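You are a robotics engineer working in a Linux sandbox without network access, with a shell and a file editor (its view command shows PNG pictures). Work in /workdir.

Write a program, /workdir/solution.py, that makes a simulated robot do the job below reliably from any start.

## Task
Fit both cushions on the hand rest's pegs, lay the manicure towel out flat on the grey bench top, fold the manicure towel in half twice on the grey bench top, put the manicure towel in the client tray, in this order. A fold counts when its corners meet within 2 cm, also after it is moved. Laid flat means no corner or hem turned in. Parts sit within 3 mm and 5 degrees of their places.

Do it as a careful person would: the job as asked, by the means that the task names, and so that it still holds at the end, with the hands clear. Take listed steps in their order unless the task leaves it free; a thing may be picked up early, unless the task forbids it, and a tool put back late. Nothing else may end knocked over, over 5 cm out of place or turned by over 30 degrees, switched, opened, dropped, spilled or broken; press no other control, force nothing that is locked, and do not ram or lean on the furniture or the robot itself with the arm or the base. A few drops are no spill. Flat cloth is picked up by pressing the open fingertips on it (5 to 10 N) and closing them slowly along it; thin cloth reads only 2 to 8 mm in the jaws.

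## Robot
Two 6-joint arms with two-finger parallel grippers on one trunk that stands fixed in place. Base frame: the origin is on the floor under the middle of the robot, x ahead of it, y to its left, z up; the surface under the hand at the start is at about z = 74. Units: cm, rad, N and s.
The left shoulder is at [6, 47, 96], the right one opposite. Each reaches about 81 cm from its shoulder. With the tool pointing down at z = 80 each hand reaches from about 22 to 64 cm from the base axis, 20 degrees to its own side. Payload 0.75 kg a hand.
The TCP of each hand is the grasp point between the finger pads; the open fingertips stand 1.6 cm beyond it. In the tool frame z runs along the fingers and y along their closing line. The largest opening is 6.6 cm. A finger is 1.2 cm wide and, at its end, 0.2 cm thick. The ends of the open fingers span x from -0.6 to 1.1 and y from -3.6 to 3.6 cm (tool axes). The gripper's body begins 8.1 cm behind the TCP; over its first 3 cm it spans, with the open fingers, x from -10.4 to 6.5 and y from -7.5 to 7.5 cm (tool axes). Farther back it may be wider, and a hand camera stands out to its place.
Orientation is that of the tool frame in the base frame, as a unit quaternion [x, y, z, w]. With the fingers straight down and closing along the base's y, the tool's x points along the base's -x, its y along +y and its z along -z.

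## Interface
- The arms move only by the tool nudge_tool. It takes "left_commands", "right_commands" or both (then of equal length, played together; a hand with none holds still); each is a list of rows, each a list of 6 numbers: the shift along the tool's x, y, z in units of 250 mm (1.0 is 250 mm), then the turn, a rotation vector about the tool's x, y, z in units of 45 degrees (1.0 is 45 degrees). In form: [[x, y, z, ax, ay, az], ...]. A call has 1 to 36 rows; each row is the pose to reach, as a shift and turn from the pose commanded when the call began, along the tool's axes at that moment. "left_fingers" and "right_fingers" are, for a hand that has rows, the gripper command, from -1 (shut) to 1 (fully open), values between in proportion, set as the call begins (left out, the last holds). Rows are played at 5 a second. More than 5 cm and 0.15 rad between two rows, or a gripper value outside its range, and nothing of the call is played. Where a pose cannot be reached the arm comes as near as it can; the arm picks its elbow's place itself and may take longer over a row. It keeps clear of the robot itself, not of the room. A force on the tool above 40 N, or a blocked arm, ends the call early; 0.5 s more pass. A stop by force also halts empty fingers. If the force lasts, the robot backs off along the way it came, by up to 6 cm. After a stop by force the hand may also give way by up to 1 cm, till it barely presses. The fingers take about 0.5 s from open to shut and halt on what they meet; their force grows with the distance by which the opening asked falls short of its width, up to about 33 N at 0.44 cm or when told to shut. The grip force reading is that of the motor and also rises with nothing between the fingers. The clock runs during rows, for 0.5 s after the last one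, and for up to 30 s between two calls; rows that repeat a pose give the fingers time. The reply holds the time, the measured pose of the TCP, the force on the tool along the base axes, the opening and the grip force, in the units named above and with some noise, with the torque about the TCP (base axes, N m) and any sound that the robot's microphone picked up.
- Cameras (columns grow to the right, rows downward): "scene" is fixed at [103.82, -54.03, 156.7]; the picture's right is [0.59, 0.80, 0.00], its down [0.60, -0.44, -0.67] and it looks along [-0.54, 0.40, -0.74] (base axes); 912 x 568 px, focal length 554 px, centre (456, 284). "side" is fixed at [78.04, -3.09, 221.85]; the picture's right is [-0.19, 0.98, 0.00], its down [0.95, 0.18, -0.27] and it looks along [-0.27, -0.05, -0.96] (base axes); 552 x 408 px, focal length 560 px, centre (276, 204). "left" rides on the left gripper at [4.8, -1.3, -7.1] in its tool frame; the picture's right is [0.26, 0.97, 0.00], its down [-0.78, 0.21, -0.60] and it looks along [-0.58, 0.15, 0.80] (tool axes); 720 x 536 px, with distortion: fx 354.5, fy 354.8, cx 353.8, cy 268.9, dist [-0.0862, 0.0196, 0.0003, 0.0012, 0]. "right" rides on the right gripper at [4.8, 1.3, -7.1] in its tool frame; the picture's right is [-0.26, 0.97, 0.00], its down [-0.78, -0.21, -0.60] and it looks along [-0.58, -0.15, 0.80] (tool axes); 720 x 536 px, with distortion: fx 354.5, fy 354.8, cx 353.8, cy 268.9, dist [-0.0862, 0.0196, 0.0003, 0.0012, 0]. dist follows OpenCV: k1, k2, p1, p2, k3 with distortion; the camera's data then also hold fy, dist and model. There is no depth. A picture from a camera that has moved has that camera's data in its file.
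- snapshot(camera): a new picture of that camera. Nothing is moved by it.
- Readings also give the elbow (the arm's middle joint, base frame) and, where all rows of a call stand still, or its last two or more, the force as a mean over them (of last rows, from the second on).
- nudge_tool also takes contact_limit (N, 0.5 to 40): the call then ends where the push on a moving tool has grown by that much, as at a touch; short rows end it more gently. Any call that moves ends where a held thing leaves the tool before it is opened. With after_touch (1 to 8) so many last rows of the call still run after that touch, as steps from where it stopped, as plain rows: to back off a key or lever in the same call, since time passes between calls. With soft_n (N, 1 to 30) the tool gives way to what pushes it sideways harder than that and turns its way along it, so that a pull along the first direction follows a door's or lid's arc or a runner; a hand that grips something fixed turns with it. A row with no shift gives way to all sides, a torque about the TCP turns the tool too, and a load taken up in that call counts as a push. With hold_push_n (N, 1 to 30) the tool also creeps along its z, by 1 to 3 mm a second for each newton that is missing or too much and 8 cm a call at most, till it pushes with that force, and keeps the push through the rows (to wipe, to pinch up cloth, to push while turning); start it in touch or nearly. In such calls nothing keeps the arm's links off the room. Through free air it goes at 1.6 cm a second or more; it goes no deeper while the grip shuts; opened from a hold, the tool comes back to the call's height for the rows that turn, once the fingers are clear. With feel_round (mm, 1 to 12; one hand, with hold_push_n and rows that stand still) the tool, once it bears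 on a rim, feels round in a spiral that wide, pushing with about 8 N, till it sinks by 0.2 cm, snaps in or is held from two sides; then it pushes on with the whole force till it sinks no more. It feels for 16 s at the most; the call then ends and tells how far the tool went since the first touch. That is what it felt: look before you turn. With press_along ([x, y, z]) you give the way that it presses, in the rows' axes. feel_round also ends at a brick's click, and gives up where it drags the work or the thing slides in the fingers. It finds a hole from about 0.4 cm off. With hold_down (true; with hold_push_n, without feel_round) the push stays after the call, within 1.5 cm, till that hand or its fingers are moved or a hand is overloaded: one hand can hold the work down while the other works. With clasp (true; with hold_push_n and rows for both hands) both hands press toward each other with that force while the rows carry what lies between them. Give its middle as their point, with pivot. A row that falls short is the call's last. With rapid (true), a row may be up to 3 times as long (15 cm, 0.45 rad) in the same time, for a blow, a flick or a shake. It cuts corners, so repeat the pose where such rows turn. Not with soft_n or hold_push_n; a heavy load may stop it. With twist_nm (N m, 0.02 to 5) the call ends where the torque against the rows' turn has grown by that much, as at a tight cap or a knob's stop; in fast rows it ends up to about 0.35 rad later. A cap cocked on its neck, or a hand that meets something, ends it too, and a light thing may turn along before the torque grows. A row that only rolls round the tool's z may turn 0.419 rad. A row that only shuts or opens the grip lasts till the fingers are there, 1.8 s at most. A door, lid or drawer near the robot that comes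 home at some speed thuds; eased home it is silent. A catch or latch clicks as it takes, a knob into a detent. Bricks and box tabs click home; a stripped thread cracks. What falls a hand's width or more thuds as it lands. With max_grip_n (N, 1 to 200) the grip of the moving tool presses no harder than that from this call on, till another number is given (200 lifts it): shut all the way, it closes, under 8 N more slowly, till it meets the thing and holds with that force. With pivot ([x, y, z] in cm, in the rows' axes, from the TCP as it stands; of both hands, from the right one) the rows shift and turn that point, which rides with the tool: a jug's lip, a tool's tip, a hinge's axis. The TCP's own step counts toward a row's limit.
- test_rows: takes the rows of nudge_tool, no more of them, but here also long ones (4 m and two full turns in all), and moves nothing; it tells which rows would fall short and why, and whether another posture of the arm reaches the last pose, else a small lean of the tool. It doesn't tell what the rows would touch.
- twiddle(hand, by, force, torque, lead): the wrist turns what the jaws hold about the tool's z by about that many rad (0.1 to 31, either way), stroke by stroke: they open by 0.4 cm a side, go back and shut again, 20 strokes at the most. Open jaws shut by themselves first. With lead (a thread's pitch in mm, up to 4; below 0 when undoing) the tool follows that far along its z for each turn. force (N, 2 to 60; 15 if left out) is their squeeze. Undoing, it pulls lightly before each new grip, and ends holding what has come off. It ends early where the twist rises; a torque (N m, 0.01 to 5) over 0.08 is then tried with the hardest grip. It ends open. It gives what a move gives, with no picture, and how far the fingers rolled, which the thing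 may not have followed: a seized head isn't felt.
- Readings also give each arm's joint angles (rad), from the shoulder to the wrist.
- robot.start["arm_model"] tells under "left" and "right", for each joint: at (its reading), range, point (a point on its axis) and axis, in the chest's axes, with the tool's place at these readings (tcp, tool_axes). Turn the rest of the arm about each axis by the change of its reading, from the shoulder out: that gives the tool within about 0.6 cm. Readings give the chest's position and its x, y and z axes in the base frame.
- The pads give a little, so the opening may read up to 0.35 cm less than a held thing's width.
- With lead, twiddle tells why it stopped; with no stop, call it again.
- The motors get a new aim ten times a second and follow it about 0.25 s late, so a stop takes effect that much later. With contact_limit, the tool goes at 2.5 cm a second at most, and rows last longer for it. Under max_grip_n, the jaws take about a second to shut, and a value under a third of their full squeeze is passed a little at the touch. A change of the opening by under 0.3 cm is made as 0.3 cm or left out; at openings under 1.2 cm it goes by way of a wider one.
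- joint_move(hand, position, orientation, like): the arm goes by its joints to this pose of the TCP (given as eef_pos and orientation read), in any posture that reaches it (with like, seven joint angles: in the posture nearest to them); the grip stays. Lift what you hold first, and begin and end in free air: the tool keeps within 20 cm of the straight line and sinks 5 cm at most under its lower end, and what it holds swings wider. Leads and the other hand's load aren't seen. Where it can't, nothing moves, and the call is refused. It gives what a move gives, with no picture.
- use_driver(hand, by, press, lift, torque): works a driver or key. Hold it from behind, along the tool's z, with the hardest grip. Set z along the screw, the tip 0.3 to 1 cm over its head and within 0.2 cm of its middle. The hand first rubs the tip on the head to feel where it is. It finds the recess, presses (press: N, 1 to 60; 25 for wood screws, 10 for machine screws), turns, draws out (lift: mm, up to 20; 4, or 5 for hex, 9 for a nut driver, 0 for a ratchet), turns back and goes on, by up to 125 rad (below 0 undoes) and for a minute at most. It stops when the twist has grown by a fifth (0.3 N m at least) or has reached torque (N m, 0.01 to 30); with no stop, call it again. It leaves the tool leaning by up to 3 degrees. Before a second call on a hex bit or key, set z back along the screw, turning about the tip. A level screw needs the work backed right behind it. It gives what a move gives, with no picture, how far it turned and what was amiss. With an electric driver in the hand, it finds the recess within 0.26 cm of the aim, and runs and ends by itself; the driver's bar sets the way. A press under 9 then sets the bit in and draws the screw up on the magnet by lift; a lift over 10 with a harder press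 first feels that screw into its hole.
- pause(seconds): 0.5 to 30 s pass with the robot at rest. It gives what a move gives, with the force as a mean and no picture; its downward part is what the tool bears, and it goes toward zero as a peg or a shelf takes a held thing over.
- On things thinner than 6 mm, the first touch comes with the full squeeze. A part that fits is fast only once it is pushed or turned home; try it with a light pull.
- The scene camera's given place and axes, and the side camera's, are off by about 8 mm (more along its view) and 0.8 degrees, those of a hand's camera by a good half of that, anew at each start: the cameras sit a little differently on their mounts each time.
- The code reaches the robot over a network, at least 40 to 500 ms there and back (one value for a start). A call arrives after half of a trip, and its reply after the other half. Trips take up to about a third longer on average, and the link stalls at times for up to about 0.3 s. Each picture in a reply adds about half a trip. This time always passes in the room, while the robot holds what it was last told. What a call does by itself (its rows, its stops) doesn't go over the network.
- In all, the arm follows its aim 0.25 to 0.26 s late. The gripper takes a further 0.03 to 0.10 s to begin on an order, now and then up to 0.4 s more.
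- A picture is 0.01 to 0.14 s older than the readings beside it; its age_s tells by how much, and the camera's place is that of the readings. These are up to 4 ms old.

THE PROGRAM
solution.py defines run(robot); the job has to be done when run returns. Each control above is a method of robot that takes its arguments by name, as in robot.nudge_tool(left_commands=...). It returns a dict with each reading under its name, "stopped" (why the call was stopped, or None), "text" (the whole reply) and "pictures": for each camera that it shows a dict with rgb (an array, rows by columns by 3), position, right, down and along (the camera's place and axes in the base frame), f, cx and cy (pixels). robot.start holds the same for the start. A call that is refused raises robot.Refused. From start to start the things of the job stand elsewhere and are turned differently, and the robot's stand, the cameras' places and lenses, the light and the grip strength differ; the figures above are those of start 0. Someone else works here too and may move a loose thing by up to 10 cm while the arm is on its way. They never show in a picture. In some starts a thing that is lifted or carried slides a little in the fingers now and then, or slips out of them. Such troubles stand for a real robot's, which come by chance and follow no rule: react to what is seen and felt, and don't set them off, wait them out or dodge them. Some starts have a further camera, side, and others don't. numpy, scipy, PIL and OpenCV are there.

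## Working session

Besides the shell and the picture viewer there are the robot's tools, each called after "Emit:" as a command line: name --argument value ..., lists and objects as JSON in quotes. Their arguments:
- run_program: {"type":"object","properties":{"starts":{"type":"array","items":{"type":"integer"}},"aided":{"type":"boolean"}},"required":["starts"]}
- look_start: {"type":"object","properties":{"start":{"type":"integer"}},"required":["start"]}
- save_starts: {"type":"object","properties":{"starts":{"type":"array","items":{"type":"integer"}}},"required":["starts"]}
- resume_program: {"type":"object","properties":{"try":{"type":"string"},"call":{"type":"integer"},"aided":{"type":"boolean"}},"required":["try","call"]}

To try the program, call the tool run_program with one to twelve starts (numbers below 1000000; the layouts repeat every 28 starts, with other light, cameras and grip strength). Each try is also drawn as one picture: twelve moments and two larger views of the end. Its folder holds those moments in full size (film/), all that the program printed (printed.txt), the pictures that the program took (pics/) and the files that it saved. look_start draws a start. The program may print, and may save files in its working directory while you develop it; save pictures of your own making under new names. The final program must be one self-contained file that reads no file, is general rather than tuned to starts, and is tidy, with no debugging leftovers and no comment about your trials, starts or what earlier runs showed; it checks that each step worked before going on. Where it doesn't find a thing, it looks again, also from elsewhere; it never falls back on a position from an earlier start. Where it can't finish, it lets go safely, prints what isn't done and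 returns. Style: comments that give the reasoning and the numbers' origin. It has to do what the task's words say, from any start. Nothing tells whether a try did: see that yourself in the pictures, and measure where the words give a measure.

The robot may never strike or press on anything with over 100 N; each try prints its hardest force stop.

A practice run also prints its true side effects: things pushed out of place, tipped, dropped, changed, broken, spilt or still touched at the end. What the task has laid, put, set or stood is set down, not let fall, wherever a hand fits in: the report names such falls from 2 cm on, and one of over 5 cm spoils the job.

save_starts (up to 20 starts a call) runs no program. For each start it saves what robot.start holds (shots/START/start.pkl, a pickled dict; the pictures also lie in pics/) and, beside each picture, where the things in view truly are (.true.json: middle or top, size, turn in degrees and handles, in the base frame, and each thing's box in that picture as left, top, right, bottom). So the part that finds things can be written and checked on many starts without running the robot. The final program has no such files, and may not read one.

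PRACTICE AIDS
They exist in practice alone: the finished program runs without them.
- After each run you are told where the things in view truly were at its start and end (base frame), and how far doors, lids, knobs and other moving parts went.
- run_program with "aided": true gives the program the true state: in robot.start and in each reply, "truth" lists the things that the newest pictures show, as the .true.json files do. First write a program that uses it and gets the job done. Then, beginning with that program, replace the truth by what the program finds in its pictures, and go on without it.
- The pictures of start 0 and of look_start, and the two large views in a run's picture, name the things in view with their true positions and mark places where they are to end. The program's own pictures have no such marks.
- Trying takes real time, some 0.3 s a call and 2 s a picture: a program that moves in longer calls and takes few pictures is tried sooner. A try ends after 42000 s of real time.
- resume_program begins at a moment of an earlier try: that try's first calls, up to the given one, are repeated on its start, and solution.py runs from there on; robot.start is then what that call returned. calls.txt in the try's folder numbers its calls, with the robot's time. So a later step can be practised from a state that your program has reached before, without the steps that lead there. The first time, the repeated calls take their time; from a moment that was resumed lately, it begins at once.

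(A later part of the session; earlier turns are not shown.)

```bash
cd /workdir; cat dev/mock2.py dev/mock.py dev/ld.py dev/top.py; sed -n 1,157p src/60_survey.py; ls runs | tail -30
```

```text
# scripted kinematic check of the whole towel pipeline over the layouts
import sys,os,pickle,glob,json,numpy as np,cv2,inspect,time
from scipy.spatial.transform import Rotation as Ro
os.makedirs('/tmp/mock',exist_ok=True); os.chdir('/tmp/mock')
src=''.join(open(f).read() for f in sorted(glob.glob('/workdir/src/[1-9]*.py')))
def one(s,upper,verbose=False,curly=False):
    G={'__name__':'sol'}; exec(compile(src,'solution.py','exec'),G); globals().update({k:v for k,v in G.items() if k[0]!='_'})
    st=pickle.load(open(f'/workdir/shots/{s}/start.pkl','rb')); T={}
    for f in glob.glob(f'/workdir/shots/{s}/pics/*.true.json'):
        for t in json.load(open(f))['things']: T[t['name']]=t
    mid=lambda t:np.array(t.get('centre',t.get('middle'))[:2]); 
    rest=np.r_[mid(T['hand rest']),np.pi/2]; x0=round(rest[0]-25)
    T.setdefault('client tray',dict(centre=[x0+20,rest[1]-34.5-33],yaw=20))
    yk=[k for k in T['client tray'] if 'yaw' in k or 'turn' in k][0]
    S=dict(tray=np.r_[mid(T['client tray']),wrap(np.radians(T['client tray'][yk]),np.pi)],heap=mid(T['manicure towel']),n=0); notes={}
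    def note(k,v):
        st_=[f.function for f in inspect.stack(0) if f.filename=='solution.py' and f.function not in('send','play','follow','move','travel','carry','do_towel','spread','<lambda>','<dictcomp>','hold')]
        k=k+' '+'<'.join(st_[:3]); notes[k]=min(notes.get(k,9),v)
    class M:
        Refused=type('Refused',(Exception,),{})
        def __init__(s):
            s.start=st; s.t=0; s.n=0; s.op={'left':6.6,'right':6.6}; s.arm={h:Arm(h,st) for h in s.op}; s.cmd={h:s.arm[h].read for h in s.op}; s.shut={}
        def reply(s):
            r=dict(time=s.t,stopped=None,text='')
            for h in s.op: r.update({h+'_eef_pos':s.cmd[h].p.tolist(),h+'_orientation':Ro.from_matrix(s.cmd[h].R).as_quat().tolist(),h+'_opening':max(s.op[h],.45),h+'_wrist_force':[0,0,0]})
            return r
        def nudge_tool(s,**a):
            s.n+=1; P={}
            for h in s.op:
                rows=a.get(h+'_commands')
                if rows is None: continue
                assert 1<=len(rows)<=36; r=np.array([[0]*6]+rows,float); k=3 if a.get('rapid') else 1
                assert np.linalg.norm(np.diff(r[:,:3],axis=0),axis=1).max()*25<=5*k,('row shift',h)
                Rs=Ro.from_rotvec(r[:,3:]*np.pi/4); assert (Rs[:-1].inv()*Rs[1:]).magnitude().max()<=.15*k,('row turn',h)
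                P[h]=[s.cmd[h]@Pose(x[:3]*25,R.as_matrix()) for x,R in zip(r[1:],Rs[1:])]; n=len(rows)
                if h+'_fingers' in a: s.op[h]=(a[h+'_fingers']+1)*3.3
                q=np.array([s.arm[h].joints(p) for p in [s.cmd[h]]+P[h]])
                if abs(np.diff(q,axis=0)).max()>.5: note('jump '+h,-abs(np.diff(q,axis=0)).max())
                s.cmd[h]=P[h][-1]
                for p in P[h][::2]+P[h][-1:]:
                    e=s.arm[h].ease(p); pts=p.apply(hand_points(s.op[h])); cross=np.r_[grid([-3,0,3],np.linspace(-7.5,7.5,7),[-8.1]),grid(np.linspace(-10.4,6.5,8),[-3,0,3],[-8.1]),hand_points(s.op[h])[56:]]; c=box_distance(flat_pose(rest).inverse().apply(p.apply(cross)),[8.8,2.6,8.6]).min()
                    if e<-0.05: note('ease '+h,e)
                    if c<.7: note('rest '+h,c)
                    if pts[:,0].max()>x0+56: note('wall '+h,x0+58-pts[:,0].max())
                    if p.p[0]<21.5: note('trunk '+h,p.p[0]-22)
                    if p.apply(cross[:45])[:,2].min()<75: note('bench '+h,p.apply(cross[:45])[:,2].min()-74)
            for i in range(0,n,2):
                a_,b_=(P[h][i] if h in P else s.cmd[h] for h in HANDS)
                if norm(a_.p-b_.p)<30:
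                    box=grid(np.linspace(-10.4,6.5,6),np.linspace(-7.5,7.5,5),[-8.1,-12]); d=box_distance((a_.inverse()@b_).apply(box)-[-1.95,0,-12],[8.45,7.5,4]).min()
                    if d<0.1: note('hands',d)
            s.t+=.2*n+.8; return s.reply()
        def snapshot(s,camera): s.t+=.4; return dict(s.reply(),pictures={camera:None})
    m=M(); rig=Rig(m)
    for h in HANDS: rig.values[h+' joints']*=0
    rig.values['rest']=rest
    class V: camera='scene'
    G['Rig'].look=lambda self,c:(m.snapshot(c),V)[1]
    G.update(log=(print if verbose else lambda *a:print(*a) if 'strip at' in str(a[0]) else 0),tw=lambda *a:0,checkpoint=lambda *a,**k:0,start_over=lambda *a:1/0)
    G['find_bench_edge']=lambda rig:x0
    G['spot_tray']=lambda v:S['tray']; G['measure_tray']=lambda v,p:S['tray'].copy()
    tr=G['tray_route']
    def tray_route(rig,tray,goal,cloth): r=tr(rig,tray,goal,cloth); S['tray']=goal.copy(); return r
    G['tray_route']=tray_route
    def spots(v,mg):
        if inspect.stack(0)[2].function=='pinch_heap' and inspect.stack(0)[1].frame.f_locals['hand']=='right': h=S['heap']; S['heap']=np.array([room.lane,-4]); return h+grid([-4,0,4],[-4,0,4])
        return S['heap']+grid([-4,0,4],[-4,0,4])
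    G['towel_spots']=spots
    def edge(v,h=0):
        if inspect.stack(0)[1].function=='trail': S['n']+=1; return np.tile(rig.tips('left')[:2]-[1,[0,20,38,43][S['n']]],(30,1))
        return np.zeros((30,2))
    G['towel_edge']=edge; G['find_tip']=lambda p,n,w:n; G['fit_patch']=lambda p,pl,h,**k:Patch(np.array(pl),np.array(h),0)
    G['find_flaps']=lambda rig,v:[Tip((rig.tips('left')+rig.tips('right'))[:2]/2+[20.5,8.5*side(h)],.4*side(h)) for h in HANDS[::-1]]; G['upper_flap']=lambda *a:upper
    S['w']=[40.5,34,36,36,36,36]
    def stretch(rig):
        by=S['w'].pop(0)-span(rig); way=unit(rig.tips("left")-rig.tips("right")); carry(rig,[{h:rig.pose(h).shifted(side(h)*by/2*way) for h in HANDS}],.3)
    G['stretch']=stretch
    S['k']=0
    def survey_sheet(rig,place):
        sh,ed=G['survey_patch'](rig,place,SHEET_HALF,28,.2); S['k']+=1
        cu=[Curl(h,Tip(corner_of(sh,x,side(h)),np.arctan2(side(h),x)),1.2) for h in HANDS for x in (-1,1)]
        return sh,ed,[None,cu,cu[1:2],None,[],[]][S['k']-1] if curly else [None,[]][S['k']-1]
    G['survey_sheet']=survey_sheet
    un=G['uncurl']
    def uncurl(rig,c):
        r=un(rig,c)
        if not r: note('no uncurl %s %.0f'%(c.hand,np.degrees(c.tip.outward)),0)
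        return r
    G['uncurl']=uncurl
    rig.park(); room=Room(rig); t0=time.process_time()
    try: G['put_tray_back'](rig,room,G['do_towel'](rig,room)); rig.park(); res='ok'
    except ZeroDivisionError as e: res='FAILED '+repr(e.__context__)+' '+'<'.join(f.name for f in __import__('traceback').extract_tb(e.__context__.__traceback__)[::-1][:4])
    print(s,upper,'x0',x0,'yb %.0f'%(rest[1]-34.5),res,'sim %.0f calls %d cpu %.0f'%(m.t,m.n,time.process_time()-t0))
    for k,v in notes.items(): print('     %.2f'%v,k)
for a in sys.argv[1:]:
    one(int(a.rstrip('lvc')),'left' if 'l' in a else 'right','v' in a,'c' in a)
# kinematic stand-in for crash tests: python3 dev/mock.py RUN  (pictures and truth come from that run)
import sys,os,pickle,glob,json,types,numpy as np,cv2
from scipy.spatial.transform import Rotation as Ro
run=sys.argv[1]; os.makedirs('/tmp/mock',exist_ok=True); os.chdir('/tmp/mock')
G={'__name__':'sol'}; exec(compile(open('/workdir/solution.py').read(),'solution.py','exec'),G)
L=pickle.load(open(f'/workdir/runs/{run}/looks.pkl','rb')); st=pickle.load(open('/workdir/shots/5/start.pkl','rb'))
class M:
    Refused=type('Refused',(Exception,),{})
    def __init__(s):
        s.start=st; s.t=0; s.cmd={}; s.op={'left':6.6,'right':6.6}
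        import base64
        B=pickle.loads(base64.b64decode(G['BLOB'])) if 'BLOB' in G else None
        s.mount={}
        for h in s.op:
            a=G['Arm'](h,st); s.mount[h]=a.mount; s.cmd[h]=G['Pose'](*B['arms'][h]['read'][1:]) if B else a.read
    def reply(s):
        r=dict(time=s.t,stopped=None,text='',truth=[l['truth'] for l in L if l['truth']][0])
        for h in s.op: r.update({h+'_eef_pos':s.cmd[h].p.tolist(),h+'_orientation':Ro.from_matrix(s.cmd[h].R).as_quat().tolist(),h+'_opening':max(s.op[h],.3),h+'_wrist_force':[0,0,0]})
        return r
    def nudge_tool(s,**a):
        for h in s.op:
            rows=a.get(h+'_commands')
            if rows is None: continue
            assert 1<=len(rows)<=36; r=np.array([[0]*6]+rows,float); k=3 if a.get('rapid') else 1
            assert np.linalg.norm(np.diff(r[:,:3],axis=0),axis=1).max()*25<=5*k,('row shift',h)
            Rs=Ro.from_rotvec(r[:,3:]*np.pi/4); assert (Rs[:-1].inv()*Rs[1:]).magnitude().max()<=.15*k,('row turn',h)
            s.cmd[h]=s.cmd[h]@G['Pose'](r[-1,:3]*25,Rs[-1].as_matrix()); n=len(rows)
            if h+'_fingers' in a: s.op[h]=(a[h+'_fingers']+1)*3.3
        s.t+=.2*n+.7; return s.reply()
    def test_rows(s,**a): return s.reply()
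    def pause(s,seconds): s.t+=seconds; return s.reply()
    def snapshot(s,camera):
        f=(sorted(glob.glob(f'/workdir/runs/{run}/pics/*_{camera}.png')) or [f'/workdir/shots/5/pics/000_{camera}.png'])[-1]; p=json.load(open(f[:-4]+'.json')); p['rgb']=cv2.imread(f)[...,::-1].copy()
        if camera in s.op:
            c=s.cmd[camera]@s.mount[camera]; p.update(position=c.p,right=c.R[:,0],down=c.R[:,1],along=c.R[:,2])
        return dict(s.reply(),pictures={camera:p})
m=M(); G['run'](m); print('mock time',round(m.t)); print(open('log.txt').read()[-int(sys.argv[2]) if len(sys.argv)>2 else -600:])
import sys,pickle,glob,json,os,time
for _f in sorted(glob.glob('/workdir/src/[1-9]*.py')): exec(compile(open(_f).read(),_f,'exec'))
np.set_printoptions(precision=2,suppress=True,linewidth=200)
from mont import montage
def load(f):
    p=json.load(open(f[:-4]+'.json')); p['rgb']=cv2.imread(f)[...,::-1].copy(); return p
def start(s): return pickle.load(open(f'/workdir/shots/{s}/start.pkl','rb'))
def truth(s):
    T=[]
    for f in glob.glob(f'/workdir/shots/{s}/pics/*.true.json'):
        for t in json.load(open(f))['things']:
            t.pop('box',None)
            if t not in T: T.append(t)
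    return T
def bgr(v,g=1): return np.clip(v.rgb*g,0,255).astype(np.uint8)[...,::-1].copy()
def dots(im,u,c,r=1):
    for x in np.atleast_2d(u): 
        if np.all(abs(x)<1e4): cv2.circle(im,tuple(np.round(x).astype(int)),r,c,-1)

def load_run(run,cp='cal'):
    st=pickle.load(open(f'{run}/cp_{cp}.pkl','rb')); rig=Rig.__new__(Rig)
    rig.values=st['values']; rig.greys=st['greys']; rig.fixed_cameras=st['fixed']; rig.priors={}; rig.sightings=[]; rig.arms={}
    rig.__dict__.update(st['more'])
    for h,d in st['arms'].items():
        a=Arm.__new__(Arm); a.__dict__.update({k:(Pose(*v[1:]) if isinstance(v,tuple) and len(v) and isinstance(v[0],str) else v) for k,v in d.items()}); rig.arms[h]=a
    for h,a in rig.arms.items(): a.errors=rig.values[h+' joints']
    L=pickle.load(open(f'{run}/looks.pkl','rb'))
    fs=sorted((f for f in glob.glob(f'{run}/pics/*.png') if '/000_' not in f),key=lambda f:int(os.path.basename(f).split('_')[0]))
    for l,f in zip(L,fs[-len(L):]): l['file']=f
    return rig,L
def log(*a): pass
def draw(im,view,shape,pose,c):
    for part in shape:
        h=cv2.convexHull((lambda l:(l[:,:2]/np.maximum(l[:,2:],.5)))((view.pose.inverse()@pose).apply(part)).astype(np.float32))[:,0]
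        h=np.concatenate([np.linspace(a,b,12) for a,b in zip(h,np.roll(h,-1,0))])
        u=view.distort(h)*view.focal+view.centre
        cv2.polylines(im,[np.round(u*8).astype(np.int32)],True,c,1,cv2.LINE_AA,3)

def vw(l):
    v=View(l['camera'],load(l['file']),l['grey']); v.pose=Pose(*l['pose'])
    if l['camera'] in HANDS: v.mark_fingers(Pose(*l['hands'][l['camera']]),l['opening'][l['camera']])
    return v
def lift(p,h): return np.c_[p,np.full(len(p),74+h)]
def show(ims,cols,W=1500,f='/workdir/v/a.png'):
    w=W//cols; h=w*ims[0].shape[0]//ims[0].shape[1]; o=[cv2.resize(i,(w,h),interpolation=cv2.INTER_AREA) for i in ims]; o+=[o[0]*0]*(-len(o)%cols)
    cv2.imwrite(f,np.vstack([np.hstack(o[i:i+cols]) for i in range(0,len(o),cols)]))
# rectified views of all scene (or given cameras) looks of a run between call numbers
exec(open('/workdir/dev/ld.py').read())
run,cams,a,b=sys.argv[1],sys.argv[2].split(','),int(sys.argv[3]),int(sys.argv[4]); cols=int(sys.argv[5]) if len(sys.argv)>5 else 5
rig,L=load_run('/workdir/runs/'+run,'cush'); ims=[]
for l in L:
    if l['camera'] in cams and a<=l['n']<=b:
        im=cv2.imread(l['file'])
        if l['camera'] in('scene','side'):
            v=vw(l); n,lab,st,_=cv2.connectedComponentsWithStats(v.mask('towel'))
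            if n>1:
                x,y,w,h,_=st[1+st[1:,4].argmax()]; w2=int(max(w,h*4/3)*1.2+30)
                im=cv2.getRectSubPix(im,(w2,w2*3//4),(float(x+w/2),float(y+h/2)))
        im=cv2.resize(np.clip(im*1.25,0,255).astype(np.uint8),(480,360),interpolation=cv2.INTER_CUBIC); cv2.putText(im,'%d %s'%(l['n'],l['camera']),(4,22),0,.8,(0,255,255),2); ims.append(im)
show(ims,cols,1750)
# ---------------------------------------------------------------- finding things

SEARCH_AREA = (np.array([18.0, -75.0]), np.array([75.0, 62.0]))    # what the hands can reach


def blobs(view, kind, height):
    """Patches of a material in the search area: contour, its place on the bench and area."""
    found = []
    for contour in view.contours(kind):
        points = view.on_plane(contour, height)
        if ((points > SEARCH_AREA[0] - 5) & (points < SEARCH_AREA[1] + 5)).all():
            found.append((contour, points, cv2.contourArea(points.astype(np.float32))))
    return found


def oblong(points):
    """Place (x, y, yaw of the long side) and size of the smallest rectangle round points."""
    middle, size, degrees = cv2.minAreaRect(np.asarray(points, np.float32))
    yaw = np.radians(degrees) + (np.pi / 2 if size[1] > size[0] else 0)
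    return np.array([*middle, wrap(yaw, np.pi)]), np.array(sorted(size, reverse=True))


def views_from_anywhere(rig):
    """The fixed cameras' views, then hand cameras' views from place after place."""
    for camera in rig.fixed_cameras:
        yield rig.look(camera)
    for x, y in ((42, 25), (42, -25), (50, 8), (50, -8), (50, 40), (50, -45)):
        hand = "left" if y > 0 else "right"
        rig.park([other(hand)])
        rig.rise([hand], 14)
        heading = angle_of(np.array([x, y]) - rig.arms[hand].shoulder[:2]) / 2
        rig.travel({hand: rig.gaze(hand, at_height((x, y), 0), heading, -0.1, 36)},
                   grips={hand: MAX_OPENING})
        yield rig.look(hand)


def find_rest(views):
    """A rough place of the hand rest from the first view that shows most of it."""
    for view in views:
        for _, points, area in sorted(blobs(view, "brass", PLATE_TOP - 0.5), key=lambda b: -b[2]):
            place, size = oblong(points)
            if area > 55 and 14 < size[0] < 25 and size[1] < 13:
                return place
    raise Failed("the hand rest is not to be seen")


def rest_edges(rig, view):
    """Edge points of the brass near the rest's place, but for those next to a cushion."""
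    middle = rig.values["rest"][:2]
    contours = [contour for contour, points, area in blobs(view, "brass", PLATE_TOP - 0.5)
                if norm(points.mean(0) - middle) < 13 and area > 1]
    return view.edge_points("brass", contours, hiding="cushion")


def sight_rest(rig, view):
    """Add what a view shows of the rest's outline to the calibration."""
    points = rest_edges(rig, view)
    if len(points) > 30:
        rig.sightings.append(rig.sighting(view, "rest", REST_SHAPE, points))
    return len(points) > 30


def rest_offset(rig, view):
    """How many cm the rest's outline in a view lies from where it is expected; None if hidden."""
    points = rest_edges(rig, view)
    if len(points) < 30:
        return None
    misfit = rig.sighting(view, "rest", REST_SHAPE, points)[1](rig.values, 2)
    distance = norm(view.pose.p - at_height(rig.values["rest"], PLATE_TOP))
    return np.percentile(np.abs(misfit), 65) * distance / 355


def track_rest(rig, views):
    """Fit the rest's place anew, for it stands loose; whether the views agree with it."""
    edges = [(view, rest_edges(rig, view)) for view in views]
    terms = [rig.sighting(view, "rest", REST_SHAPE, points) for view, points in edges if len(points) > 30]
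    before = rig.values["rest"]  # DEBUG
    robust_fit(terms, rig.values, {"rest": (rig.values["rest"], PLACE_PRIOR)}, SCALES)
    offsets = [offset for offset in (rest_offset(rig, view) for view in views) if offset is not None]
    log("track", rig.values["rest"] - before, offsets)  # DEBUG
    return bool(offsets) and max(offsets) < 0.4


def sight_fingertips(rig, hand, views):
    """Add the open fingertips' outline, which tells how the camera sits on the hand.

    The fingers are dark in every view, shadows only in some.
    """
    view, mount = views[0], rig.arms[hand].mount
    brightest = np.max([v.brightness for v in views], axis=0)
    local = mount.inverse().apply(grid([TIP[0]], [-MAX_OPENING / 2, MAX_OPENING / 2], [TIP[2]]))
    tips = local[:, :2] / local[:, 2:] * view.focal + view.centre
    contours = cv2.findContours((brightest < 90).astype(np.uint8), cv2.RETR_EXTERNAL,
                                cv2.CHAIN_APPROX_NONE)[0]
    points = np.concatenate([snap_to_edge(c[:, 0].astype(float), -brightest)[0]
                             for c in contours if len(c) > 300])
    points = view.ideal(points[norm(points[:, None] - tips).min(1) < 90][::3])
    rig.sightings.append(([hand], lambda values, scale: outline_misfit(
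        FINGERTIP_SHAPE, (mount @ small_pose(values[hand])).inverse(), points, 5)))


def seat_frame(rig):
    """The rest's middle on the plate, and the heading along it away from the left arm."""
    x, y, yaw = rig.values["rest"]
    away = angle_of(np.array([x, y]) - rig.arms["left"].shoulder[:2])
    return at_height((x, y), PLATE_TOP), away + wrap(yaw - away, np.pi)


def study_rest(rig, hand, stations):
    """Look at the rest from (heading, lean in degrees, distance), as near to that as is easy."""
    arm, views = rig.arms[hand], []
    for heading, lean, distance in stations:
        middle = at_height(rig.values["rest"][:2], PLATE_TOP)
        poses = (rig.gaze(hand, middle, heading, np.radians(lean + more), distance + 0.4 * more)
                 for more in range(0, 40, 5))
        pose = next((p for p in poses if arm.ease(p) > 0.4 and p.apply(TIP)[2] > BENCH_Z + 11
                     and p.p[0] > 24), None)
        if pose is None:
            continue
        rig.travel({hand: pose})
        views.append(rig.look(hand))
        if sight_rest(rig, views[-1]) and len(views) == 1:
            rig.refit((25, 9))
    if len(views) < 3:
        raise Failed(f"the {hand} hand cannot get a view of the hand rest")
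    return views


def calibrate(rig):
    """Find the rest, and fit the errors of both arms and all cameras to its known outline."""
    rig.add_thing("rest", find_rest(chain(rig.first_views, views_from_anywhere(rig))))
    rig.park(["right"])
    along = seat_frame(rig)[1]
    # Views from all round tell the wrist's errors from the camera's; the last ones are in the
    # posture that fits the cushions, where the errors matter most.
    stations = [(90, 0, 28), (135, 0, 28), (170, 0, 25), (90, 20, 30), (60, -18, 27),
                (0, 0, 25), (-30, 5, 25), (0, 20, 24)]
    views = study_rest(rig, "left", [(along + np.radians(a), b, c) for a, b, c in stations])
    sight_fingertips(rig, "left", views + [v for v in rig.first_views if v.camera == "left"])
    rig.refit()
    for back in (8.0, 1.0):
        middle, along = seat_frame(rig)
        pose = tip_pose(middle + np.r_[-back * direction(along), 5.5], tool_axes(along, 0.35))
        if rig.arms["left"].ease(pose) > 0:
            rig.travel({"left": pose})
            sight_rest(rig, rig.look("left"))
    rig.park(["left"])
    across = angle_of(rig.values["rest"][:2] - rig.arms["right"].shoulder[:2])
    stations = [(0, 10, 38), (25, 0, 32), (0, -5, 30), (-22, 5, 34), (15, 25, 48)]
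    views = study_rest(rig, "right", [(across + np.radians(a), b, c) for a, b, c in stations])
    sight_fingertips(rig, "right", views + [v for v in rig.first_views if v.camera == "right"])
    rig.park(["right"])
    for camera in rig.fixed_cameras:
        sight_rest(rig, rig.look(camera))
    rig.refit()


054_start5
055_start5
056_start5
057_start5
058_start5
059_start5
060_start5
061_start5
062_start5
063_start5
064_start5
065_start5
066_start5
067_start5
068_start5
069_start5
070_start5
071_start0
071_start10
071_start4
072_start0
072_start4
072_start7
073_start7
074_start7
075_start7
076_start7
077_start1
077_start26
077_start5
```

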